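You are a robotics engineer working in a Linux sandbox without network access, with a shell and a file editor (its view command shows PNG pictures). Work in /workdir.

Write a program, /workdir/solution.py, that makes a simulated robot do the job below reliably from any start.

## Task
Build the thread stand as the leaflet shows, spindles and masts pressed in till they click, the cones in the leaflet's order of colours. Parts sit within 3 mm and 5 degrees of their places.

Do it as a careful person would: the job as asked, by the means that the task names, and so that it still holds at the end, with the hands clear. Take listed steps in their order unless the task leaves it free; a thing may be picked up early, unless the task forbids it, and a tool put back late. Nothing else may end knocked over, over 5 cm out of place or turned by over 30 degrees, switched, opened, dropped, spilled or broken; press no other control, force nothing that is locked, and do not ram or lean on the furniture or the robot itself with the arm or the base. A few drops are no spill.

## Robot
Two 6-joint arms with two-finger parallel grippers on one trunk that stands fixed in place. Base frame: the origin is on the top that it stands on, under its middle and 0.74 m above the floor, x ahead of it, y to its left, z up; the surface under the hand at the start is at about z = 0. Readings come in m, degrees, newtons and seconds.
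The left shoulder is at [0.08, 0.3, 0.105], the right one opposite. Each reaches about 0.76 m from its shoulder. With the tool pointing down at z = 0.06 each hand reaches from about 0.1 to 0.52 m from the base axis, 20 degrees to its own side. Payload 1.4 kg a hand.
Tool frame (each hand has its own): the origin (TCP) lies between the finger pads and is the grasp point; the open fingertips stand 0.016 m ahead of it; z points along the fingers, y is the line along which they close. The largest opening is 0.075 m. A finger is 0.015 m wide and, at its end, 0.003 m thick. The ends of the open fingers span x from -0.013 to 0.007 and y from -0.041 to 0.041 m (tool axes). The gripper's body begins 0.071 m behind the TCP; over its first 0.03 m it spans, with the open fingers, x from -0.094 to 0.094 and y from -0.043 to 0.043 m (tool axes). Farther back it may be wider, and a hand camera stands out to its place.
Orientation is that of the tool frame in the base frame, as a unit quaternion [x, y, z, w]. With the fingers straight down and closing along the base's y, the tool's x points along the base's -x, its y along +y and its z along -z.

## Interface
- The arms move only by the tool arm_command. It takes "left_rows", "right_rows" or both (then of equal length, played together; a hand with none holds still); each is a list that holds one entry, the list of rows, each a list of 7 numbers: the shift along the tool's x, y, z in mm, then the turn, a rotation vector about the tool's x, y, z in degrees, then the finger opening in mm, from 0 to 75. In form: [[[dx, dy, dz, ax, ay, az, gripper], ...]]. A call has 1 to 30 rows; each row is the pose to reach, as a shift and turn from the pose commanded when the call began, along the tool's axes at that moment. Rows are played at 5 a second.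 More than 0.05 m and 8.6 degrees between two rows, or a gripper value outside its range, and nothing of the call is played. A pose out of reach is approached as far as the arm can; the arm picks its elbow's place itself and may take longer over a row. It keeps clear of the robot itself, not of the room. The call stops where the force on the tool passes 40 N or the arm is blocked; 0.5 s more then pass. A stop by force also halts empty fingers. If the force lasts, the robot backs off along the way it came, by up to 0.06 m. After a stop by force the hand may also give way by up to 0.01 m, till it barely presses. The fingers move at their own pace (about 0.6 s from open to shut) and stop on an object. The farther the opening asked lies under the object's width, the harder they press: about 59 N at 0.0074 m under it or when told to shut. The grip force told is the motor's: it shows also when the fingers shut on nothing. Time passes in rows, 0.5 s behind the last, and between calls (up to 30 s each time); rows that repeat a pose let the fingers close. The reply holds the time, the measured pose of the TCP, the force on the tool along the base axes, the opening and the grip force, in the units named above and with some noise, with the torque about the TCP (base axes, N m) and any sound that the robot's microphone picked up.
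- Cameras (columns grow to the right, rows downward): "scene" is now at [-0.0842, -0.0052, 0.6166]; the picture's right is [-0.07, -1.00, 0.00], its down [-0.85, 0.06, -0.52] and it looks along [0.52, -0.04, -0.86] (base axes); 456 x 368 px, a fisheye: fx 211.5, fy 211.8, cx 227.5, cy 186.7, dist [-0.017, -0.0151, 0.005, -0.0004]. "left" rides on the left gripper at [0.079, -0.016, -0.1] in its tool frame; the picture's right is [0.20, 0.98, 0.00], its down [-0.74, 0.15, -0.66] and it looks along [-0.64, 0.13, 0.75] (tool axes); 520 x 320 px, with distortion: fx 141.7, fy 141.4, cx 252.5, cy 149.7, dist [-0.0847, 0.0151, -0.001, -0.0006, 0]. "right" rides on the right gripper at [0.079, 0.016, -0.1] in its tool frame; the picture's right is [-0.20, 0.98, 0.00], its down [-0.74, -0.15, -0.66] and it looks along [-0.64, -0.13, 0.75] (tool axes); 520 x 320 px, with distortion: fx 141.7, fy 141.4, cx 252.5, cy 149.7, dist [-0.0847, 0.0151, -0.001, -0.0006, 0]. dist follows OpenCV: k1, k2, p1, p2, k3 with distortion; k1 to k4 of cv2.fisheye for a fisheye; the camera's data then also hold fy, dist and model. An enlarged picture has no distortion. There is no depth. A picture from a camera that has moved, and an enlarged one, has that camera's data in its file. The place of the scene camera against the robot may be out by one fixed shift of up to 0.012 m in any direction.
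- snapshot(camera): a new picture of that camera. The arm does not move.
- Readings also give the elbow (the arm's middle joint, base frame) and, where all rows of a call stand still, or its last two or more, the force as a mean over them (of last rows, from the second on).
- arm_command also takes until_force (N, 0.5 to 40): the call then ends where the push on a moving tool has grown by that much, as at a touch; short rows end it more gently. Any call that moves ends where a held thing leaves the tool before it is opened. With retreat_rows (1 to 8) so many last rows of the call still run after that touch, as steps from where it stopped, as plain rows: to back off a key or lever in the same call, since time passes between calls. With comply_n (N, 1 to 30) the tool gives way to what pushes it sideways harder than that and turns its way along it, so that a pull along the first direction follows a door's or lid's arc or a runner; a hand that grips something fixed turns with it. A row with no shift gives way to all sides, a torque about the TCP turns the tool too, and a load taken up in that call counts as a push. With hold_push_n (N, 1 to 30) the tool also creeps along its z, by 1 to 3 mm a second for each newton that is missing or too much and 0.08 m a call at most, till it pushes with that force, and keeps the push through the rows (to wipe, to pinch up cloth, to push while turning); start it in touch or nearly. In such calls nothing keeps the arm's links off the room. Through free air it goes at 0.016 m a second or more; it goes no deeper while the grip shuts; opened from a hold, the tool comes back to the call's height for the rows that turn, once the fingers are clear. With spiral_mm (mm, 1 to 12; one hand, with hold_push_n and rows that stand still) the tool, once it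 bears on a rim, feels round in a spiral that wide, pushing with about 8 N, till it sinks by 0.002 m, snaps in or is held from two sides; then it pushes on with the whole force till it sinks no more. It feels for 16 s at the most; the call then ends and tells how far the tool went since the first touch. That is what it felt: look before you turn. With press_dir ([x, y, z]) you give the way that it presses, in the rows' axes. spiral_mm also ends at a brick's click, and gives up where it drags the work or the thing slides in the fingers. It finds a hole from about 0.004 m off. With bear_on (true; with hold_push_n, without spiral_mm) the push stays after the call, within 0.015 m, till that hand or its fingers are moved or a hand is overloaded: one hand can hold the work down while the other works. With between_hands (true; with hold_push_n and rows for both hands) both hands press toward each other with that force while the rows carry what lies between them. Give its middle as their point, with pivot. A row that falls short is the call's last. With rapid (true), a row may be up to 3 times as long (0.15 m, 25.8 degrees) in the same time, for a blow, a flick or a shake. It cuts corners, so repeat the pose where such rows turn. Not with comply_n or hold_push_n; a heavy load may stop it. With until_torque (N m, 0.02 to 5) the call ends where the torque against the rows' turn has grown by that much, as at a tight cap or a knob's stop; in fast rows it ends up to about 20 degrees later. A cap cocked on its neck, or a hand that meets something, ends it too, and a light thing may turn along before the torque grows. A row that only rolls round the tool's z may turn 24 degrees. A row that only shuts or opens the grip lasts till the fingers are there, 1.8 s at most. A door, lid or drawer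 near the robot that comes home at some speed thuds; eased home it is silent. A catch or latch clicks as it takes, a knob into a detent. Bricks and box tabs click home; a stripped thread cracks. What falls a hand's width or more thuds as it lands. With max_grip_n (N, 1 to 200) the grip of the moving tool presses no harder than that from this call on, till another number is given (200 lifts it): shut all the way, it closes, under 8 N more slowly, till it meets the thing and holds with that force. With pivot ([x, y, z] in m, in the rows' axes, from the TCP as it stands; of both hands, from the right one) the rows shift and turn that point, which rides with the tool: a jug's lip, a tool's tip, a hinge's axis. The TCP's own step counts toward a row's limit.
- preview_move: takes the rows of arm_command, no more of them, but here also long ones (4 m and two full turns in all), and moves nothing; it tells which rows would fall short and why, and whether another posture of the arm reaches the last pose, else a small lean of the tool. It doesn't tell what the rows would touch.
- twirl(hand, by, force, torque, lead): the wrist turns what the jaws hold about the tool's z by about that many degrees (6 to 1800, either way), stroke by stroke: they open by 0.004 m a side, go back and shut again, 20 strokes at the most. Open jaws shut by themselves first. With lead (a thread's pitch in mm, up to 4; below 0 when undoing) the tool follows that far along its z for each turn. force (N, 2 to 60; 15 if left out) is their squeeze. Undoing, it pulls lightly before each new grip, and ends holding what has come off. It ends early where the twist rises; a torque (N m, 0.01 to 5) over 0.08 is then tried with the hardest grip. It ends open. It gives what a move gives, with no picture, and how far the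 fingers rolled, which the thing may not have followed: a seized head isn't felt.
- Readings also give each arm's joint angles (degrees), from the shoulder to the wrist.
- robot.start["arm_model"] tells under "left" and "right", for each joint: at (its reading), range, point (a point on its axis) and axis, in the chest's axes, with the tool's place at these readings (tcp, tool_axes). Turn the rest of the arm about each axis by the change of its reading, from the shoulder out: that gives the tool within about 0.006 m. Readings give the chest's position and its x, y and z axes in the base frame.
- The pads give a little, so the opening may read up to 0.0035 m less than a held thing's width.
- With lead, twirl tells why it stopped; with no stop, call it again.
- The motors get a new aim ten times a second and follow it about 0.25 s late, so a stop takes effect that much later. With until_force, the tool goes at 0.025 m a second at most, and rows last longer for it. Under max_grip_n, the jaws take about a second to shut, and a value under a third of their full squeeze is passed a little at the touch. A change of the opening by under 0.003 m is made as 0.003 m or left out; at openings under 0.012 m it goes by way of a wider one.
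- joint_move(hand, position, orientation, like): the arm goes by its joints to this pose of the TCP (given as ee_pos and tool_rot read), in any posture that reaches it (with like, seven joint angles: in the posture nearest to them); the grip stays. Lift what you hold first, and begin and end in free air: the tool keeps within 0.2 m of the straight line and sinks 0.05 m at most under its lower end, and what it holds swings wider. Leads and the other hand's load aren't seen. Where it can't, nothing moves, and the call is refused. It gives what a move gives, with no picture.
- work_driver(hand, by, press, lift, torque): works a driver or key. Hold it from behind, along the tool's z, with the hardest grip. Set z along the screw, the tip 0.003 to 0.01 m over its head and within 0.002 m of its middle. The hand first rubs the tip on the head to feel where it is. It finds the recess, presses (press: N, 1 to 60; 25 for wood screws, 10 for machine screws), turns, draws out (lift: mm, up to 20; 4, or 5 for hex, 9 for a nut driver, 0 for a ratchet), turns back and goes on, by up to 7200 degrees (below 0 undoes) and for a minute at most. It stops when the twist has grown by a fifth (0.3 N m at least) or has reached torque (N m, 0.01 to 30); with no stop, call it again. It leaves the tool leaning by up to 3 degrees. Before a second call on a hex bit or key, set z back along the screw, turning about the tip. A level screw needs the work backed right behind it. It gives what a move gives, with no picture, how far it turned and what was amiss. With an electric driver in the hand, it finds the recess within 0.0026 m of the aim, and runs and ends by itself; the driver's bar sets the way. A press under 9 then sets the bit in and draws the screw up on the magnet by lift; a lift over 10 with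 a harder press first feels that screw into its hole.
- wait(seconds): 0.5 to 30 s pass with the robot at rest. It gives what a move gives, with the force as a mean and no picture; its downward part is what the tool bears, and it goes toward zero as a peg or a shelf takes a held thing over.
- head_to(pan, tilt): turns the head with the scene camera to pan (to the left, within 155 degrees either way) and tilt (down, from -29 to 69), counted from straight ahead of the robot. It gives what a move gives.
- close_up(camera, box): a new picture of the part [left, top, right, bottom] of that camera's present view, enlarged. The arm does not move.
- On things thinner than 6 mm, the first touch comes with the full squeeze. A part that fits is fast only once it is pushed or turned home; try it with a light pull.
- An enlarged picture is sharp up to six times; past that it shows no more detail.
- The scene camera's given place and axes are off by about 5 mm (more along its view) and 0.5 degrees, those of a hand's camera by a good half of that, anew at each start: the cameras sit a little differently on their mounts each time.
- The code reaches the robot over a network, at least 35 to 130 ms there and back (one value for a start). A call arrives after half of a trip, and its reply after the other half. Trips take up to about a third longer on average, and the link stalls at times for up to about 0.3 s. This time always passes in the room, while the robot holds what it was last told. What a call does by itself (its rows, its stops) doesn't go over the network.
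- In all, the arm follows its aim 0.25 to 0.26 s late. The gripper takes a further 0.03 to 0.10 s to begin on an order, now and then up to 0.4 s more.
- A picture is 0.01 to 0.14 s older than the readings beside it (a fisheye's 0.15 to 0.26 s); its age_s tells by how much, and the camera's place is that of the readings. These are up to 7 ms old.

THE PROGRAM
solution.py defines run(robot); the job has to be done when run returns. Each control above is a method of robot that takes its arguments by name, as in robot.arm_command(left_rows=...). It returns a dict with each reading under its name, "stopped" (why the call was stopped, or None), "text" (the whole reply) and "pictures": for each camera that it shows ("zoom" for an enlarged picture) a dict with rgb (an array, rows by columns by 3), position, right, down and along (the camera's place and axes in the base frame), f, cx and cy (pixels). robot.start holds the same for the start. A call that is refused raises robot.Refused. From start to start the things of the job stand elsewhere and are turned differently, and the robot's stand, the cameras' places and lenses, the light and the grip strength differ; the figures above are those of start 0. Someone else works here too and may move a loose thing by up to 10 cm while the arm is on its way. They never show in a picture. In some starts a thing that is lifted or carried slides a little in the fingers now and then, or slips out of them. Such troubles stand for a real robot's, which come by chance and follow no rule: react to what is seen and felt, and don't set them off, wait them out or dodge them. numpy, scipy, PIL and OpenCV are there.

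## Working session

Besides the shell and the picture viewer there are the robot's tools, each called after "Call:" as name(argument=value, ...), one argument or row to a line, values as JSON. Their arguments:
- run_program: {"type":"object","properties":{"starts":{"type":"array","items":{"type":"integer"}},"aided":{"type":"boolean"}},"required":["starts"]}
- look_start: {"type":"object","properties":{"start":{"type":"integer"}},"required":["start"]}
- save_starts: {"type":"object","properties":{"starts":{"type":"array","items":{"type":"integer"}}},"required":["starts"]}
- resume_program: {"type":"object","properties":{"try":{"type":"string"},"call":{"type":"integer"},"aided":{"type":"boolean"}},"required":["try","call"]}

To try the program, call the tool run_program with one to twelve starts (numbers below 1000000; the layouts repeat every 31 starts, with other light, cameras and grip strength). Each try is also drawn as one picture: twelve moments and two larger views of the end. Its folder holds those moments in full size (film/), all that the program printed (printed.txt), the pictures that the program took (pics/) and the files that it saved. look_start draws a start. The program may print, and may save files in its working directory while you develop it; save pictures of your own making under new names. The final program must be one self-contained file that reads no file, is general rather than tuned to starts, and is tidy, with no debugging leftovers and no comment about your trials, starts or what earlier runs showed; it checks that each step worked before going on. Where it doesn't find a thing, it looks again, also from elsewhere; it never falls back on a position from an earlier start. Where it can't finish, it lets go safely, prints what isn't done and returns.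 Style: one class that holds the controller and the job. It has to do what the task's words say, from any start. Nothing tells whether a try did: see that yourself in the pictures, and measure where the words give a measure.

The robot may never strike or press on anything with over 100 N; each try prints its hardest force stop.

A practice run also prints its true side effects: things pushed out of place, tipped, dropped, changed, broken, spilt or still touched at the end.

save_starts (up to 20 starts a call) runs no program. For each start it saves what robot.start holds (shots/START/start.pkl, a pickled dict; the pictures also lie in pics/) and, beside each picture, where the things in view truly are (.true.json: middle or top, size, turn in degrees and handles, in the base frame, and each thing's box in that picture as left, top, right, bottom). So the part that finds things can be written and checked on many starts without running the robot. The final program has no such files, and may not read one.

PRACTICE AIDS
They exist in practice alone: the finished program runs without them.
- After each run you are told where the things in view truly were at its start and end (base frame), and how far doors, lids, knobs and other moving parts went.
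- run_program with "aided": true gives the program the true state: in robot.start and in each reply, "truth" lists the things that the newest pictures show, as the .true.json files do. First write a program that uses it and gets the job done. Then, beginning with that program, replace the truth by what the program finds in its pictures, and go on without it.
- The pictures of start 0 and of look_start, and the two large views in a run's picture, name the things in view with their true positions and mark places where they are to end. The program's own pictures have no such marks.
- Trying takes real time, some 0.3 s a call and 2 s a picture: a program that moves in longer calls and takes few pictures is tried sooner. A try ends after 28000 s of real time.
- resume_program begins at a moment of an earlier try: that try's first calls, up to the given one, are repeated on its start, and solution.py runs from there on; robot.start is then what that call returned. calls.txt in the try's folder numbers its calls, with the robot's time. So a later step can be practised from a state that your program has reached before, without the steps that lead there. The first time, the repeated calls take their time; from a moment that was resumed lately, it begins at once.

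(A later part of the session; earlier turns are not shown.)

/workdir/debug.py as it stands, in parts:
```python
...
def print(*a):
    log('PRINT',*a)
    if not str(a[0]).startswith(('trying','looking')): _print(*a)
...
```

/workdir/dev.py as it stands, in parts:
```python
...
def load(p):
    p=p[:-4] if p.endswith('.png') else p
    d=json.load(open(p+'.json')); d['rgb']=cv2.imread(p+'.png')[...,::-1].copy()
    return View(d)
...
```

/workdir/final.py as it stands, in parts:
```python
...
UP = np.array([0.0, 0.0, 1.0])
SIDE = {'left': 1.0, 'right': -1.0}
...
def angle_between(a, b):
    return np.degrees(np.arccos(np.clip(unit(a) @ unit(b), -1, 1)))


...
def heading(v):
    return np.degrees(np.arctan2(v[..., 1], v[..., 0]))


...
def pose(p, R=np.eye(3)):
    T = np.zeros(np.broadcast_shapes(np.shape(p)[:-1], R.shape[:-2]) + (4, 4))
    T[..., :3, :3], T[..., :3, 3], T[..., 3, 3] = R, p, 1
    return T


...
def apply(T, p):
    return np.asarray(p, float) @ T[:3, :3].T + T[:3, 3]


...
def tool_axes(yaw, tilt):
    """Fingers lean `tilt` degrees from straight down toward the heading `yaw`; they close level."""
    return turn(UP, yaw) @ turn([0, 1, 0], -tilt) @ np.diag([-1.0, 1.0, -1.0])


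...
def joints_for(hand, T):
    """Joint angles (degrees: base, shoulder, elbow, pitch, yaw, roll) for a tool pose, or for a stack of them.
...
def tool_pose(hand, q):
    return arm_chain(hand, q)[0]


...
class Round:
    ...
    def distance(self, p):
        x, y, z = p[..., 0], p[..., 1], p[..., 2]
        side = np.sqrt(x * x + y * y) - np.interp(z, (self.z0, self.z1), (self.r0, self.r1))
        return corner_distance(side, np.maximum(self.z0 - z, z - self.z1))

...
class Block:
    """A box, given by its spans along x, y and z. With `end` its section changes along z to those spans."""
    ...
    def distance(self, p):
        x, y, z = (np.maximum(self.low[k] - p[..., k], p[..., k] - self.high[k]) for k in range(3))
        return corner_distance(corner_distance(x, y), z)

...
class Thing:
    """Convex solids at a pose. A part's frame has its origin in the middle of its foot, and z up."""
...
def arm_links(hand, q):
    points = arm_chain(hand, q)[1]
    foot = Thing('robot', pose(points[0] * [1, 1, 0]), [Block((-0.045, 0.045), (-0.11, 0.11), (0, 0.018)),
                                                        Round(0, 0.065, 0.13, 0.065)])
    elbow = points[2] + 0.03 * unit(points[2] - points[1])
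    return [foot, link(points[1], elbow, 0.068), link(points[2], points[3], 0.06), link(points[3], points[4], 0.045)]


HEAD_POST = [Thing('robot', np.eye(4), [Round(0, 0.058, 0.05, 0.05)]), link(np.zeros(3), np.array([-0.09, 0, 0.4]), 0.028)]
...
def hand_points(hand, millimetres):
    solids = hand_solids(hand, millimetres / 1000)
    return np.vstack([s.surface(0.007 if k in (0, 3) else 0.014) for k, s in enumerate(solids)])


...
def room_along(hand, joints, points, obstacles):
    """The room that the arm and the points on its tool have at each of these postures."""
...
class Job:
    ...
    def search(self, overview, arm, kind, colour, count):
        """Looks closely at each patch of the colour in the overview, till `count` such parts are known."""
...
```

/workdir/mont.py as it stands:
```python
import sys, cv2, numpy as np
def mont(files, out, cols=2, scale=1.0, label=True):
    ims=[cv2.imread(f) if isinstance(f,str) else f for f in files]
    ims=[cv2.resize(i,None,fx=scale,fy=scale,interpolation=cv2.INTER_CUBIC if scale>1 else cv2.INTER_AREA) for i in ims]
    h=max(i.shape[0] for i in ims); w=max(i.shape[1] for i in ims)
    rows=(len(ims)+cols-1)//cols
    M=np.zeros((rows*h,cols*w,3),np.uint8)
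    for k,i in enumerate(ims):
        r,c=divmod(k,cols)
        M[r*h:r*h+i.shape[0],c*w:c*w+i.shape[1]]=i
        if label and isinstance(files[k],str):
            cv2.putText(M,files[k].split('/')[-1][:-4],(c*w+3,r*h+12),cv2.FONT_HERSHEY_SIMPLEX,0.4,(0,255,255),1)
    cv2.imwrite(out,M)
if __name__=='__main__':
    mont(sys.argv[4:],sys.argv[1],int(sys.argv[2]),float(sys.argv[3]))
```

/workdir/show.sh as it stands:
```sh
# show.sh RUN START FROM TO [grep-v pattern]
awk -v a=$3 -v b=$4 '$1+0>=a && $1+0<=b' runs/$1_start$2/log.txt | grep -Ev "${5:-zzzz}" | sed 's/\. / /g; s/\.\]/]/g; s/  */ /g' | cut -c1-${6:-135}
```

View /workdir/runs/022_start158/film/00_0s.png

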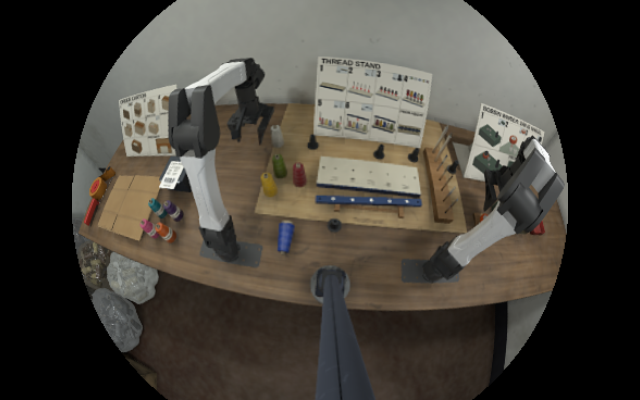

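```bash
cd /workdir && ls runs/*/prev.pkl; python3 - <<'E'
from dev import *
import re,collections
np.set_printoptions(precision=0,suppress=True,linewidth=200)
D=[]
for f in glob.glob('runs/*/prev.pkl'): D+=pickle.load(open(f,'rb'))
print(len(D)); print(collections.Counter(re.sub(r'[\d.]+','#',d[3])[:150] for d in D).most_common(6))
fx=HEAD_POST+[arm_links(h,np.array([98.,12,55,80,0,0]))[0] for h in SIDE]
rows=[]
for h,qs,w,t in D:
    m=re.search(r"row (\d+): the arm would meet the robot's body",t)
    k=int(m.group(1))-1 if m else None
    q=qs[k] if m else qs[-1]
    T=tool_pose(h,q); P=apply(T,hand_points(h,int(w))); d=min(x.distance(P).min() for x in fx)
    rows.append((bool(m),k or 0,d*1000,*T[:3,3]*1000,heading(T[:3,2]),angle_between(T[:3,2],-UP),SIDE[h],room_along(h,q[None],hand_points(h,int(w)),[])[0]*1000,*q))
R=np.array(rows,float); F=R[(R[:,0]>0)&(R[:,1]>13)&(R[:,2]>22)]
print((R[:,0]>0).sum(),len(F)); print(F[:40])
E
```

```text
runs/010_start10/prev.pkl
runs/013_start10/prev.pkl
1150Traceback (most recent call last):
  File "<stdin>", line 6, in <module>
    self.update(iterable, **kwds)
    ~~~~~~~~~~~^^^^^^^^^^^^^^^^^^
    _count_elements(self, iterable)
    ~~~~~~~~~~~~~~~^^^^^^^^^^^^^^^^
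  File "<stdin>", line 6, in <genexpr>
IndexError: tuple index out of range
```

```bash
cd /workdir && cat > t65.py <<'E'
from dev import *
import re,collections
np.set_printoptions(precision=0,suppress=True,linewidth=200)
D=pickle.load(open('runs/013_start10/prev.pkl','rb'))
print(len(D)); print(collections.Counter(re.sub(r'[\d.]+','#',d[3])[:150] for d in D).most_common(4))
fx=HEAD_POST+[arm_links(h,np.array([98.,12,55,80,0,0]))[0] for h in SIDE]
rows=[]
for h,qs,w,t in D:
    m=re.search(r"row (\d+): the arm would meet the robot's body",t)
    k=int(m.group(1))-1 if m else None
    q=qs[k] if m else qs[-1]
    T=tool_pose(h,q); P=apply(T,hand_points(h,int(w))); d=min(x.distance(P).min() for x in fx)
    rows.append((bool(m),k or 0,d*1000,*T[:3,3]*1000,heading(T[:3,2]),angle_between(T[:3,2],-UP),SIDE[h],room_along(h,q[None],hand_points(h,int(w)),[])[0]*1000,P[:,2].min()*1000,*q))
R=np.array(rows,float); F=R[(R[:,0]>0)&(R[:,1]>13)&(R[:,2]>20)]
print((R[:,0]>0).sum(),len(F)); print(F[:40])
G=R[(R[:,0]==0)&(abs(R[:,3]-110)<40)&(abs(abs(R[:,4])-127)<40)]; print(G[:20])
E
python3 t65.py
```

```text
900
[('every row is in reach', 643), ("right hand would fall short: row #, #, #, #, #, # (row #: the arm would meet the robot's body; short by # m and # degrees; no clear posture reaches th", 23), ("right hand would fall short: row #, #, #, #, #, #, # (row #: the arm would meet the robot's body; short by # m and # degrees; no clear posture reaches", 19), ("left hand would fall short: row # (row #: the arm would meet the robot's body; short by # m and # degrees; no clear posture reaches the last pose from", 18)]Traceback (most recent call last):
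  File "/workdir/t65.py", line 13, in <module>
    rows.append((bool(m),k or 0,d*1000,*T[:3,3]*1000,heading(T[:3,2]),angle_between(T[:3,2],-UP),SIDE[h],room_along(h,q[None],hand_points(h,int(w)),[])[0]*1000,P[:,2].min()*1000,*q))
                                                                                                         ~~~~~~~~~~^^^^^^^^^^^^^^^^^^^^^^^^^^^^^^^^^^^^
  File "/workdir/src/60_plan.py", line 48, in room_along
    return np.min([clearances(P, obstacles, 0.04), clearances(bones, obstacles, 0.09) - 0.045, own], axis=0)
                   ~~~~~~~~~~^^^^^^^^^^^^^^^^^^^^
  File "/workdir/src/60_plan.py", line 27, in clearances
    for k in np.flatnonzero(((boxes[:, 0] < highest) & (boxes[:, 1] > lowest)).all(1)):
                              ~~~~~^^^^^^
IndexError: index 0 is out of bounds for axis 1 with size 0
```

```bash
cd /workdir && sed -i 's/hand_points(h,int(w)),\[\])/hand_points(h,int(w)),fx)/' t65.py && python3 t65.py | tail -n +3
```

```text
253 48
[[   1.   24.   24.   61.   83.   48.  121.   40.   -1.    5.   32.   83.    7.  121.   19.   23.  -31.]
 [   1.   22.   34.   65.  166.   70.   28.   49.   -1.  -23.   50.  101.   31.   83.   47.  -46.   65.]
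 [   1.   24.   22.  104. -147.   53.   16.   18.   -1.  -12.   35.  109.  -29.  147.   63.  -18.  -86.]
 [   1.   27.   20.   39. -118.   32.   74.    9.   -1.   -3.   16.   95.  -15.  138.   49.   -3.   20.]
 [   1.   26.   29.   97. -145.   37.  148.   13.   -1.    5.   20.   78.  -24.  143.   57.   12.  -69.]
 [   1.   23.   22.   66.  -68.   52. -127.   16.   -1.    3.   34.   79.   16.  109.   70.    7.   25.]
 [   1.   22.   24.  138.  211.   69.  107.   49.   -1.    5.   50.   76.   27.   94.   15.   23.  -22.]
 [   1.   28.   27.  109. -126.   28.   11.   53.   -1.   -4.   -2.  110.  -13.  147.   58.  -52.  105.]
 [   1.   26.   28.  196. -156.   30.   -4.   17.   -1.    6.   12.   73.  -22.  149.   49.  -16. -104.]
 [   1.   27.   35.   80. -137.   36.   20.   33.   -1.   -1.   20.  101.  -28.  146.   56.  -32.   80.]
 [   1.   28.   26.  137.  155.   30.   27.   48.   -1.    7.   12.   91.   29.   98.   28.  -42.   54.]
 [   1.   28.   30.  159. -183.   16.  -24.   34.   -1.   -2.   -0.   71.  -23.  149.   57.  -34.   96.]
 [   1.   28.   35.   90. -135.   30.    9.   29.   -1.    9.   14.   94.  -23.  145.   56.  -29.   85.]
 [   1.   21.   20.   85. -158.   69.  164.   12.   -1.  -11.   52.   83.  -29.  138.   70.   12.  -81.]
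 [   1.   23.   29.  201. -163.   53.   -6.   31.   -1.    4.   34.   83.  -22.  150.   52.  -31.  -91.]
 [   1.   23.   27.   97.  151.   50.   11.   46.   -1.   -3.   36.   97.   38.   76.   62.  -46.   83.]
 [   1.   21.   25.   33. -154.   69. -170.   11.   -1.   -2.   51.   73.  -21.  137.   69.   10.   63.]
 [   1.   23.   34.   57.  146.   56.  145.   45.   -1.   15.   41.   80.   25.   95.   37.   40.  -57.]
 [   1.   22.   23.  108.  183.   64.   80.   45.   -1.    4.   50.   85.   20.  104.   11.   -4.    4.]
 [   1.   22.   21.   68.  -77.   65.   21.   34.   -1.  -30.   49.  103.  -14.  132.   57.  -34.   80.]
 [   1.   23.   24.   73.  -58.   62. -129.    9.   -1.    5.   44.   79.   11.  109.   68.    4.   28.]
 [   1.   27.   22.   46. -132.   32.   70.    1.   -1.   -1.   15.   90.  -11.  136.   54.   -1.   20.]
 [   1.   23.   23.   39. -139.   51.  164.   13.   -1.   -8.   33.   68.  -25.  144.   62.   13.   84.]
 [   1.   27.   32.   96. -141.   32.  136.   31.   -1.   -4.   16.   60.  -30.  148.   53.   30.  -74.]
 [   1.   26.   33.   58. -137.   34.   29.   32.   -1.   -4.   18.  109.  -28.  147.   55.  -32.   79.]
 [   1.   23.   27.  121.   64.   50.  -11.    3.   -1.    8.   34.   88.   24.   93.   64.   -3.  -80.]
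 [   1.   28.   20.  123.  152.   17.   47.    1.    1.    1.    1.  -80.  -14.  143.   52.    0.   53.]
 [   1.   24.   22.   70.   81.   57.  105.    7.    1.    3.   40.  -85.    7.  115.   65.   -1.   -9.]
 [   1.   21.   26.   47.  152.   69. -165.   24.    1.   -2.   50.  -53.  -22.  143.   69.  -22.  -66.]
 [   1.   21.   28.  106.  174.   67. -173.   15.    1.    3.   49.  -41.  -17.  136.   70.  -11.  -48.]
 [   1.   21.   23.   74.  164.   67.  163.    8.    1.   -6.   50.  -63.  -19.  135.   69.   -6.  -46.]
 [   1.   27.   25.  212.  278.   28.   56.   17.    1.  -10.   10.  -44.  -24.  151.   56.   17.   80.]
 [   1.   26.   21.   47.  131.   30.   21.   11.    1.   -5.   14.  -91.  -20.  141.   63.   10. -113.]
 [   1.   26.   29.  173.  161.   34.   14.   17.    1.   10.   15.  -81.  -19.  146.   54.   17.   84.]
 [   1.   21.   20.   63.  -56.   69. -103.   28.    1.    1.   52.  -88.    5.  114.   34.   -7.   13.]
 [   1.   25.   29.   46.  147.   48. -163.    9.    1.    6.   31. -101.  -25.  140.   60.   -8.   62.]
 [   1.   24.   35.  122. -142.   52.   -2.   26.    1.   -4.   34.  -97.   42.   72.   68.   26.   85.]
 [   1.   28.   36.   31.  123.   29. -162.    3.    1.   11.   12.  -82.  -21.  145.   56.   -3. -100.]
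 [   1.   28.   20.  148. -189.   24.  -61.   34.    1.    1.    8.  -82.   33.   89.   26.   12.  -18.]
 [   1.   27.   22.   83.   84.   36.  -82.    1.    1.    3.   20.  -84.   -0.  125.   54.    0.   -2.]]
[[   0.    0.   45.  103. -101.   25.   14.   29.   -1.   22.    9.   90.  -17.  142.   47.  -28.   73.]
 [   0.    0.   55.  121. -117.   28.  175.   23.   -1.   40.   10.   46.    6.  130.   60.   18.   49.]
 [   0.    0.   20.   86.   96.   21.  126.   36.   -1.    1.    5.   80.   16.  115.   23.   25.  -40.]
 [   0.    0.   40.   97. -131.   21. -141.    4.   -1.   21.    5.   69.   -5.  135.   54.    2.   30.]
 [   0.    0.   28.   93.  -99.   28. -114.    4.   -1.    9.   12.   78.    2.  126.   56.    1.   12.]
 [   0.    0.   -9.   74. -153.   28. -108.    2.   -1.  -33.   12.   81.  -12.  138.   56.    0.    9.]
 [   0.    0.   11.   91.  143.   16.   93.   39.   -1.   -8.    0.   85.   19.  114.    8.    5.   -6.]
 [   0.    0.   16.   71.  -92.   17. -148.    6.   -1.   -3.    0.   75.    2.  129.   53.    4.   43.]
 [   0.    0.    3.  149. -110.   16.  -13.   30.   -1.  -16.    0.   77.   -9.  139.   50.  -30.   90.]
 [   0.    0.   47.   99.   99.   25.  126.   51.   -1.   28.    0.   73.   13.  125.    6.   38.  -40.]
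 [   0.    0.    1.  143.  110.   19.   65.   38.   -1.  -18.    3.   81.   15.  118.   10.  -10.   13.]
 [   0.    0.   43.   89. -124.   18.   -6.    6.   -1.   24.    1.   72.  -16.  142.   52.   -6.   78.]
 [   0.    0.   43.  139. -136.   23.  157.   24.   -1.   24.    4.   35.    1.  137.   56.   20.   55.]
 [   0.    0.   48.  113.  122.   26.  135.   33.   -1.   40.    7.   67.   24.  111.   31.   30.  116.]
 [   0.    0.   23.  127. -128.   17.  -44.   16.   -1.    4.   -1.   89.    2.  132.   56.  -11.  -46.]
 [   0.    0.   43.  123.   97.   27.   96.   47.   -1.   24.   11.   77.    7.  131.   -3.   14.  -14.]
 [   0.    0.   71.  131.  -91.   28.  143.   14.   -1.   40.   10.   49.   -7.  138.   50.   14.   86.]
 [   0.    0.   44.  127. -104.   16.   14.   46.   -1.    3.    1.   96.  -17.  149.   40.  -45.   79.]
 [   0.    0.   41.  144. -144.   20.  173.    4.   -1.   22.    3.   47.   -9.  138.   53.    3.   54.]
 [   0.    0.   36.   80.  112.   26.  140.   45.   -1.   17.   11.   76.   20.  110.   26.   40.  -56.]]
```

```bash
cd /workdir && cat > t66.py <<'E'
from dev import *
import re
np.set_printoptions(precision=0,suppress=True,linewidth=200)
D=pickle.load(open('runs/013_start10/prev.pkl','rb'))
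S=[]
for h,qs,w,t in D:
    m=re.search(r"row (\d+): the arm would meet the robot's body",t)
    if m:
        k=int(m.group(1))-1
        if k>14: S+=[(1,h,qs[k],w),(0,h,qs[k-1],w)]
    elif 'every' in t: S.append((0,h,qs[-1],w))
S+=[(1,'left',joints_for('left',pose([.105,.127,.040],tool_axes(1,35))),52),(1,'right',joints_for('right',pose([.094,.127,.027],tool_axes(1,36))),58),(1,'left',joints_for('left',pose([.109,.127,.038],tool_axes(0,1))),52)]
feet=[arm_links(h,np.array([98.,12,55,80,0,0]))[0] for h in SIDE]
parts=[Thing('r',f.T,[s]) for f in feet for s in f.solids]+HEAD_POST
out=[]
for bad,h,q,w in S:
    T=tool_pose(h,q); r=[bad,w]
    for ww in (int(w),75):
        P=apply(T,hand_points(h,ww)); d=np.array([t.distance(P).min() for t in parts])*1000
        r+=[min(d[0],d[2]),min(d[1],d[3]),d[4:].min()]
    far=[Thing('ground',pose([9,9,9]),[Block((0,1),(0,1),(0,1))])]
    r+=[room_along(h,q[None],hand_points(h,int(w)),far)[0]*1000,*T[:3,3]*1000,heading(T[:3,2]),angle_between(T[:3,2],-UP),SIDE[h]]
    out.append(r)
R=np.array(out); pickle.dump((S,R),open('t66.pkl','wb'))
print(R[-3:])
for name,c in (('w',slice(2,5)),('75',slice(5,8))):
    d=R[:,c].min(1); ok=R[:,8]>15
    for k in range(3):
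        sel=ok&(R[:,c].argmin(1)==k)
        print(name,k,'bad',np.percentile(d[sel&(R[:,0]==1)],[10,50,90,100]),'good',np.percentile(d[sel&(R[:,0]==0)],[0,3,10,25]),(sel&(R[:,0]==1)).sum())
sel=(R[:,0]==1)&(R[:,2:5].min(1)>21)&(R[:,8]>5); print(R[sel])
E
python3 t66.py
```

```text
[[  1.  52.  35.  55.  46.  24.  43.  46.  19. 105. 127.  40.   1.  35.   1.]
 [  1.  58.  29.  52.  45.  20.  43.  39.  40.  94. 127.  27.   1.  36.  -1.]
 [  1.  52.  34.  61.  72.  23.  51.  72.  27. 109. 127.  38.  -0.   1.   1.]]
w 0 bad [17. 19. 34. 35.] good [ 0.  6. 18. 29.] 16
w 1 bad [-1.  8. 24. 34.] good [-7. -2.  2. 13.] 23
w 2 bad [-0.  7. 21. 27.] good [-8.  1.  5. 12.] 95
75 0 bad [14. 19. 23. 24.] good [-7.  1. 11. 22.] 15
75 1 bad [-7.  4. 18. 27.] good [-14. -10.  -3.   6.] 25
75 2 bad [-3.  2. 12. 19.] good [-6. -1.  2.  8.] 94
[[   1.   30.   86.  100.   24.   75.   92.    8.   40.   61.   83.   48.  121.   40.   -1.]
 [   1.   30.   38.   34.   47.   37.   15.   47.   40.   65.  166.   70.   28.   49.   -1.]
 [   1.   30.   29.   41.   65.   10.   26.   62.    5.   97. -145.   37.  148.   13.   -1.]
 [   1.   30.  106.  119.   22.   93.  119.   -0.   40.   66.  -68.   52. -127.   16.   -1.]
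 [   1.   60.   37.   24.  114.   37.   24.  114.   40.  138.  211.   69.  107.   49.   -1.]
 [   1.   60.   27.   41.   43.   21.   33.   36.   12.  109. -126.   28.   11.   53.   -1.]
 [   1.   30.   28.   40.   87.   27.   24.   79.    6.  196. -156.   30.   -4.   17.   -1.]
 [   1.   30.   26.   51.   32.   12.   33.   32.   40.  137.  155.   30.   27.   48.   -1.]
 [   1.   30.   35.   45.   65.   14.   29.   46.    9.   90. -135.   30.    9.   29.   -1.]
 [   1.   30.   27.   42.   68.   18.   23.   63.   40.   97.  151.   50.   11.   46.   -1.]
 [   1.   30.   34.   44.   71.   24.   27.   53.   40.   57.  146.   56.  145.   45.   -1.]
 [   1.   30.   32.   25.   23.   32.   19.   23.   40.  108.  183.   64.   80.   45.   -1.]
 [   1.   60.   89.   88.   21.   83.   81.   16.   40.   68.  -77.   65.   21.   34.   -1.]
 [   1.   30.  119.  121.   24.  105.  121.    2.   40.   73.  -58.   62. -129.    9.   -1.]
 [   1.   30.  101.  107.   27.   84.   90.   14.   40.  121.   64.   50.  -11.    3.   -1.]
 [   1.   30.  101.   73.   22.   95.   73.    6.   32.   70.   81.   57.  105.    7.    1.]
 [   1.   30.   29.   49.   71.   21.   32.   65.   13.  173.  161.   34.   14.   17.    1.]
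 [   1.   30.   29.   37.   50.   14.   23.   34.    6.   46.  147.   48. -163.    9.    1.]
 [   1.   30.   35.   47.   48.   20.   29.   28.   40.  122. -142.   52.   -2.   26.    1.]
 [   1.   30.   38.   47.   36.   20.   29.   35.   11.   31.  123.   29. -162.    3.    1.]
 [   1.   30.   99.   47.   22.   97.   47.    6.   17.   83.   84.   36.  -82.    1.    1.]
 [   1.   60.   36.   27.   87.   36.   27.   87.   40.  122. -198.   69. -104.   46.    1.]
 [   1.   30.  121.  127.   24.  104.  127.    3.   40.   78.   54.   55.  140.    0.    1.]
 [   1.   30.   91.   56.   26.   92.   56.   12.   17.   85.   94.   53.   91.    8.    1.]
 [   1.   30.   33.   46.   60.   13.   28.   43.   13.   97.  141.   44.   -0.    6.    1.]
 [   1.   52.   35.   55.   46.   24.   43.   46.   19.  105.  127.   40.    1.   35.    1.]
 [   1.   58.   29.   52.   45.   20.   43.   39.   40.   94.  127.   27.    1.   36.   -1.]
 [   1.   52.   34.   61.   72.   23.   51.   72.   27.  109.  127.   38.   -0.    1.    1.]]
```

```bash
cd /workdir && cat src/50_fit.py | sed -n 60,165p; D=runs/022_start164/dbg; python3 -c "
from dev import *
G=lambda p:sorted(glob.glob('$D/'+p+'*.jpg'))[0]
mont([G('0201'),G('0238'),G('0315')],'view/m.png',3,0.7)"; sh show.sh 022 164 227 240 "insp" 150;  sh show.sh 022 164 310 316 "insp" 150
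```

```text
def contour(view, thing, count):
    """Points on the thing's outline in the picture: places in the room, pixels, outward normals."""
    starts, ends, normals = [], [], []
    for solid in painted(thing):
        P = apply(thing.T, solid.corners)
        uv = view.project(P)
        ring = cv2.convexHull(uv.astype(np.float32), returnPoints=False).ravel()
        side = uv[np.roll(ring, -1)] - uv[ring]
        starts.append(P[ring])
        ends.append(P[np.roll(ring, -1)])
        normals.append(np.c_[side[:, 1], -side[:, 0]])
    starts, ends, normals = np.vstack(starts), np.vstack(ends), np.vstack(normals)
    lengths = np.linalg.norm(normals, axis=1) + 1e-9
    share = np.r_[0, np.cumsum(lengths)]
    at = np.interp((np.arange(count) + 0.5) / count * share[-1], share, np.arange(len(share)))
    k = np.minimum(at.astype(int), len(lengths) - 1)
    P, normals = starts[k] + (at - k)[:, None] * (ends[k] - starts[k]), normals[k] / lengths[k, None]
    uv = view.project(P)
    outer = sample(silhouette(view, [thing]), (uv + 2.2 * normals)[None])[0] < 0.3
    return P[outer], uv[outer], normals[outer]


def evidence(view, thing, uv, normals, step, half, mask):
    """For each outline point and each step along its normal, how much it looks like the thing's edge."""
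    offsets = np.arange(-half - 5, half + 6) * step
    along = np.array([-2, -1, 0, 1, 2])[:, None, None, None] * np.c_[-normals[:, 1], normals[:, 0]][:, None]
    width = max(1.0, 0.0007 / view.pixel_size(thing.centre))
    at = uv[:, None] + offsets[:, None] * normals[:, None] + along * width
    image = cv2.GaussianBlur(view.rgb.astype(np.float32), (0, 0), max(0.6, 0.6 * step))
    rgb = sample(image, at).mean(0)
    change = np.linalg.norm(np.gradient(rgb, axis=1), axis=-1) / min(step, 1.0)
    level = ndimage.uniform_filter1d(rgb.mean(-1), 7, axis=1) + 25
    table = change / (ndimage.maximum_filter1d(change, 7, axis=1) + 0.035 * level)
    if thing.colour != 'steel':
        own = ndimage.uniform_filter1d(sample(likeness(view, thing.colour), at).mean(0), 5, axis=1)
        inside, outside = np.roll(own, 3, axis=1), np.roll(own, -3, axis=1)
        table = 0.55 * table * inside * (1 - 0.6 * outside) + 0.55 * (inside - outside)
    blind = (sample(mask, at[2]) > 0.2) | (at[2] < 1).any(-1) | (at[2] > [view.w - 2, view.h - 2]).any(-1)
    blind = ndimage.maximum_filter1d(blind, 3, axis=1)
    return table[:, 5:-5], ~blind[:, 5:-5]


def motions(shift, turns, axes=np.eye(3), about=None, centre=None):
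    """Rows of small motions: shifts (m) along and turns (degrees) round the axes, for `fit`."""
    rows = np.zeros((6, 6))
    rows[:3, :3], rows[3:, 3:] = (axes * shift).T, (axes * np.radians(turns)).T
    if about is not None:
        rows[3:, :3] = np.cross(rows[3:, 3:], centre - about)
    return rows[abs(rows).sum(1) > 0]


def fit(thing, views, spread, others=(), levels=3):
    """The thing where its outline lies best in the views. `spread` holds the motions of its middle that are
    likely, one deviation each. The result's `match` tells how well it fits, `seen` how much of it shows, and
    `drift` how far off it appears in the view that has `doubts`."""
    random = np.random.default_rng(0)
    masks = [hidden(view, thing, others) for view in views]
    middle = thing.T @ pose(thing.middle)
    spreads = [np.vstack([spread, np.c_[view.doubts, np.zeros((3, 3))]]) for view in views]
    x, half = np.zeros(len(spread) + 3), 36

    def moved(motion):
        return thing.at(nudged(middle, motion) @ pose(-thing.middle))

    for width in (1.0, 0.3, 0.1)[:levels]:
        tables, slopes, shown, weights = [], [], [], []
        for view, mask, likely in zip(views, masks, spreads):
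            now = moved(x @ likely)
            P, uv, normals = contour(view, now, 150)
            moves = likely[:, None, :3] + np.cross(likely[:, None, 3:], P - now.centre)
            slope = ((view.project(P + 0.05 * moves) - uv) * normals).sum(-1) / 0.05
            step = max(0.5, 3 * width * np.linalg.norm(slope, axis=0).max(initial=0) / half)
            table, visible = evidence(view, now, uv, normals, step, half, mask)
            for other in others:
                if other.kind in ('base', 'rack') and thing.colour == 'steel':
                    visible[other.distance(P) < 0] = False
            if visible[:, half].sum() < 6:
                continue
            sector = (np.arctan2(normals[:, 1], normals[:, 0]) / np.pi * 5 + 5).astype(int)
            weight = np.bincount(sector)[sector] ** -0.4
            tables.append(np.where(visible, table, 0.25 if thing.colour == 'steel' else 0.3))
            slopes.append(slope / step)
            shown.append(visible)
            weights.append(weight / weight.sum())
        if not tables:
            return moved(x[:-3] @ spread)
        table, slope, weight = np.vstack(tables), np.hstack(slopes), np.concatenate(weights)
        table[:, [0, -1]] = 0
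        rows = np.arange(len(table)) * table.shape[1]
        pool = np.zeros((1, len(x)))
        for size in 1.3 * width * 0.62 ** np.arange(10):
            steps = random.normal(size=(900, len(x))) * size * (random.random((900, len(x))) < 0.6) * slope.any(1)
            pool = np.vstack([pool, pool[random.integers(len(pool), size=900)] + steps])
            at = np.clip(pool @ slope + half, 0, 2 * half - 1e-3)
            cell, flat = at.astype(int), table.ravel()
            values = flat[rows + cell] * (cell + 1 - at) + flat[rows + cell + 1] * (at - cell)
            order = np.argsort(((x + pool) ** 2).sum(1) / 2 - 60 * values @ weight)
            pool = pool[order[:24]]
        visible = np.vstack(shown)[np.arange(len(table)), np.round(at[order[0]]).astype(int)] * weight
        x = x + pool[0]
    now = moved(x[:-3] @ spread)
    now.drift = x[-3:] @ sum(view.doubts for view in views)
    now.match, now.seen = values[order[0]] @ visible / (visible.sum() + 0.05), visible.sum() / len(views)
    return now
 227 === spindle steel -> spindle 4 0s cost 2.9 right [ 422 -367 71] lean 1 grip 50/79 | take 0.0 p[ 406 -365 100] hd -7 tilt 49 open 30 | put 0.9 p[ 
 228 travel right p[ 350 -359 149] hd -7 tilt 49 err [-0.9 -1.6 0.9] 0.0s
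 229 reg True [-0.4 0.8 -0 ] 1
 231 fit spindle d [ 0 -0 -0] [-0 -0 -0] m 0.67 s 0.69 dr [ 0.2 0.4 -0.5] nv 2 c [ 421.7 -366.7 70.5] lean 1.2 TE none
 232 glide [ 364.4 -359.9 136.2] err [-1.5 0.3 -2.1] F [-0.1 -1.1 0.9] w 29.6
 233 glide [ 398.1 -363.8 106.6] err [-1.7 0.3 -0.4] F [-0.6 -0.1 1.1] w 29.6
 234 glide [ 406.5 -364.8 99.2] err [-1.4 0.3 -0.5] F [-1.7 -0.7 -0.1] w 29.6
 234 settle 0 [ 1.4 -0.3 0.5]
 235 fingers 4.0
 236 glide [ 404 -363.8 98 ] err [-0.5 -0.6 -0.5] F [ 0.7 -0.2 0.8] w 4.4
 237 glide [ 404 -363.8 138 ] err [-1.5 0.5 -1.9] F [-0.6 0.3 -2.4] w 4.4
 238 fit rack d [ -0.6 0.6 -11 ] [ 0.5 -0.3 0.1] m 0.69 s 0.92 dr [0 0 0] nv 1 c [ 378.2 -367.8 22 ] lean 0.6 
 238 hangs False
 239 travel right p[ 355 -189 126] hd 43 tilt 50 err [-0.8 -0.8 -1.9] 0.0s
 240 reg True [-0.5 -0.9 -0.5] 2
 311 === spindle steel -> spindle 5 0s cost 0.9 right [ 255 -374 71] lean 2 grip 15/66 | take 0.1 p[ 255 -374 86] hd -44 tilt 14 open 30 | put 0.7 p[ 
 312 travel right p[ 242 -361 159] hd -44 tilt 14 err [ 0.2 -0.9 0.9] 0.0s
 313 reg True [ 0.2 -0.2 -0 ] 0
 315 fit spindle d [-0.3 -0.1 0 ] [-1.3 -1.5 0 ] m 0.25 s 0.42 dr [-0 0.2 -0 ] nv 2 c [ 253.3 -373 70.5] lean 2.2 TE none
 315 fit spindle d [1.2 0.3 1.7] [ 2.7 -4.2 -0.7] m 0.27 s 0.43 dr [ 0.1 -0.1 0.3] nv 2 c [ 252.3 -376.2 72.2] lean 3.0 TE none
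 315 fit spindle d [ 0.2 -0.2 0.3] [-0 -0.1 0.2] m 0.25 s 0.42 dr [ 0.1 -0 0.1] nv 2 c [ 252.4 -376.3 72.5] lean 3.1 TE none
 315 PRINT trying again: a spindle is not where it was
 316 travel right p[ 8 -667 289] hd -98 tilt 33 err [-0 1.2 0.3] 0.0s
```

View /workdir/view/m.png

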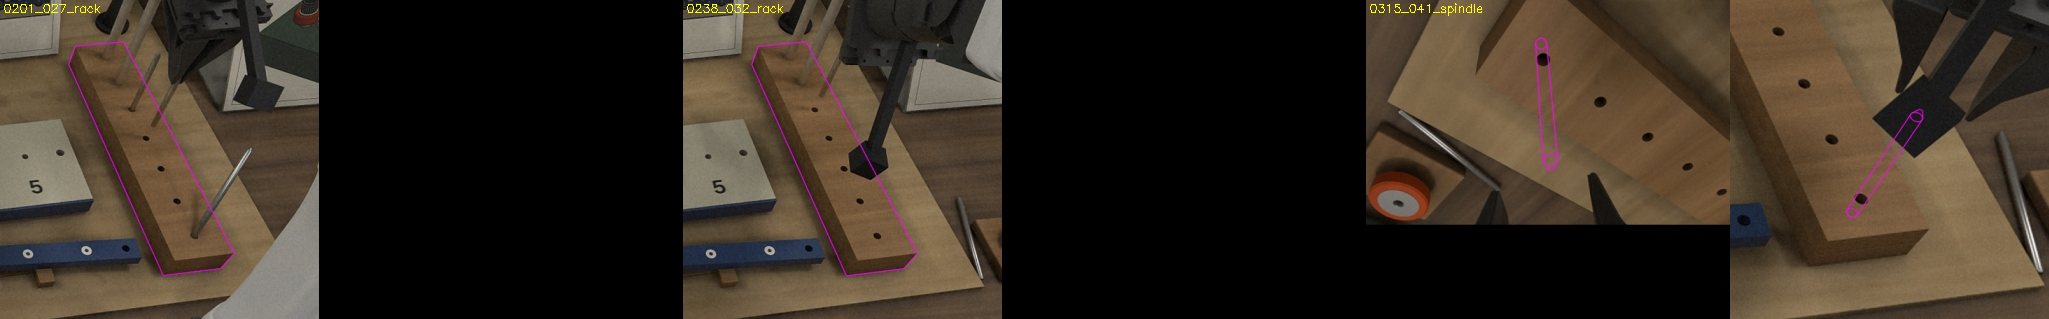

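```bash
cd /workdir && sed -n 1,59p src/50_fit.py; cat src/20_view.py | sed -n 1,87p; cat ed.py
```

```text
# ---------------------------------------------------------------- fitting solids to pictures

THREADS = ('red', 'yellow', 'blue', 'white', 'green')


def above(x, limit, width):
    return np.clip(0.5 + (x - limit) / (2 * width), 0, 1)


def likeness(view, colour):
    """For each pixel, how well it agrees with a colour (0 to 1)."""
    if colour not in view.maps:
        n = np.log((cv2.GaussianBlur(view.rgb.astype(np.float32), (0, 0), 1.0) + 3) / (np.float32(view.white) + 3))
        a, b, light = n[..., 0] - n[..., 1], n[..., 2] - n[..., 1], n.max(-1)
        tests = {'red': [(a + b, 0.25, 0.1), (a, 0.3, 0.08)],
                 'yellow': [(-a - b, 0.22, 0.08), (a, 0.04, 0.05), (-b, 0.38, 0.08)],
                 'green': [(-a, -0.02, 0.05), (-b, 0.2, 0.08)],
                 'blue': [(a + b, 0.27, 0.06), (b, 0.3, 0.08)],
                 'navy': [(-a - b, -0.33, 0.05), (b - a, 0.22, 0.08)],
                 'white': [(a - b, -0.2, 0.05), (b - a, -0.15, 0.05), (-abs(a + b), -0.15, 0.05), (light, -1.0, 0.1)],
                 'black': [(a - b, -0.22, 0.06), (b - a, -0.17, 0.06), (-abs(a + b), -0.2, 0.06), (-light, 0.85, 0.2)],
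                 'wood': [(a, 0.195, 0.025), (-b, 0.2, 0.04), (b, -0.55, 0.05)]}
        view.maps[colour] = np.min([above(*test) for test in tests[colour]], axis=0).astype(np.float32)
    return view.maps[colour]


def before_lens(corners, near=0.02):
    """Points that span what lies before the camera of a convex solid, given in the camera's frame."""
    ahead, behind = corners[corners[:, 2] > near, None], corners[corners[:, 2] <= near]
    cuts = ahead + (behind - ahead) * (ahead[..., 2:] - near) / (ahead - behind)[..., 2:]
    return np.vstack([ahead[:, 0], cuts.reshape(-1, 3)])


def silhouette(view, things, grow=0.0):
    mask = np.zeros((view.h, view.w), np.uint8)
    for thing in things:
        for solid in thing.solids:
            p = before_lens(apply(inverse(view.T) @ thing.T, solid.corners))
            if len(p):
                uv = p[:, :2] / p[:, 2:] * view.f + view.c
                cv2.fillConvexPoly(mask, cv2.convexHull(np.round(uv * 4).astype(np.int32)), 1, shift=2)
    return cv2.dilate(mask, disc(grow)) if grow else mask


def hidden(view, thing, others):
    """The pixels where the robot or other things may stand before this one."""
    toward = (view.eye - thing.centre) * [1, 1, 0]
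    before = [o for o in others if o.kind in SHAPES and o.kind not in ('base', 'rack')
              and (o.centre - thing.centre) @ toward > 0.005 * np.linalg.norm(toward)]
    return silhouette(view, view.cover + before, 0.0012 / max(view.pixel_size(thing.centre), 1e-4))


def painted(thing):
    """The solids that have the thing's colour: a cone's card tube has not."""
    return thing.solids[1:2] if thing.kind == 'cone' else thing.solids




# ---------------------------------------------------------------- pictures

class View:
    """A picture with its camera. The pose T has the picture's right, down and along as its axes."""

    def __init__(self, data, T=None, white=None):
        self.data, self.white = data, white
        self.cover, self.maps, self.doubts = [], {}, np.zeros((3, 3))
        self.rgb = np.ascontiguousarray(data['rgb'][..., :3])
        self.h, self.w = self.rgb.shape[:2]
        self.T = camera_pose(data) if T is None else T
        self.f = np.array([data['f'], data.get('fy', data['f'])], float)
        self.c = np.array([data['cx'], data['cy']], float)
        self.dist = None if data.get('dist') is None else np.asarray(data['dist'], float)
        self.fisheye = data.get('model') == 'fisheye'

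    @property
    def eye(self):
        return self.T[:3, 3]

    def moved(self, T):
        return View(self.data, T, self.white)

    def project(self, P):
        q = (np.asarray(P, float) - self.eye) @ self.T[:3, :3]
        z = np.maximum(q[..., 2:], 1e-4)
        n = q[..., :2] / z
        if self.dist is not None:
            r2 = (n * n).sum(-1, keepdims=True)
            k = self.dist
            if self.fisheye:
                r = np.sqrt(r2) + 1e-12
                t = np.arctan(r)
                n = n / r * t * (1 + k[0] * t ** 2 + k[1] * t ** 4 + k[2] * t ** 6 + k[3] * t ** 8)
            else:
                x, y = n[..., :1], n[..., 1:]
                skew = np.concatenate([2 * k[2] * x * y + k[3] * (r2 + 2 * x * x),
                                       k[2] * (r2 + 2 * y * y) + 2 * k[3] * x * y], -1)
                n = n * (1 + k[0] * r2 + k[1] * r2 ** 2 + k[4] * r2 ** 3) + skew
        return n * self.f + self.c

    def rays(self, uv):
        uv = np.asarray(uv, float)
        n = (uv - self.c) / self.f
        if self.dist is not None:
            flat, K = n.reshape(-1, 1, 2), np.eye(3)
            if self.fisheye:
                n = cv2.fisheye.undistortPoints(flat, K, self.dist)
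            else:
                n = cv2.undistortPointsIter(flat, K, self.dist, None, None, (cv2.TERM_CRITERIA_COUNT, 30, 0))
            n = n.reshape(uv.shape)
        d = np.concatenate([n, np.ones_like(n[..., :1])], -1) @ self.T[:3, :3].T
        return d / np.linalg.norm(d, axis=-1, keepdims=True)

    def on_plane(self, uv, point, normal=UP):
        d = self.rays(uv)
        return self.eye + d * (((np.asarray(point) - self.eye) @ normal) / (d @ normal))[..., None]

    def at_height(self, uv, z):
        return self.on_plane(uv, [0, 0, z])

    def shows(self, P, margin=2):
        uv = self.project(P)
        ahead = (np.asarray(P, float) - self.eye) @ self.T[:3, 2] > 0.01
        return ahead & (uv >= margin).all(-1) & (uv[..., 0] < self.w - 1 - margin) & (uv[..., 1] < self.h - 1 - margin)

    def pixel_size(self, P):
        """Metres that one pixel spans at this point."""
        return float((np.asarray(P) - self.eye) @ self.T[:3, 2] / self.f[0])

    def sample(self, P, image=None):
        """Colours at a grid of points in the room."""
        return sample(self.rgb if image is None else image, self.project(P))


def camera_pose(data):
    u, _, vt = np.linalg.svd(np.array([data['right'], data['down'], data['along']], float).T)
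    return pose(data['position'], u @ vt)


def sample(image, uv):
    uv = np.asarray(uv, np.float32)
    flat = uv.reshape(-1, uv.shape[-2] if uv.ndim > 1 else 1, 2)
    out = cv2.remap(image.astype(np.float32), flat, None, cv2.INTER_LINEAR, borderMode=cv2.BORDER_REPLICATE)
    return out.reshape(uv.shape[:-1] + image.shape[2:])
def sub(f,a,b,n=1):
    f='/workdir/'+f if '/' in f or f=='debug.py' else [x for x in __import__('glob').glob('/workdir/src/'+f+'*')][0]
    s=open(f).read(); assert s.count(a)>=1,(f,a); open(f,'w').write(s.replace(a,b) if n==0 else s.replace(a,b,n))
```

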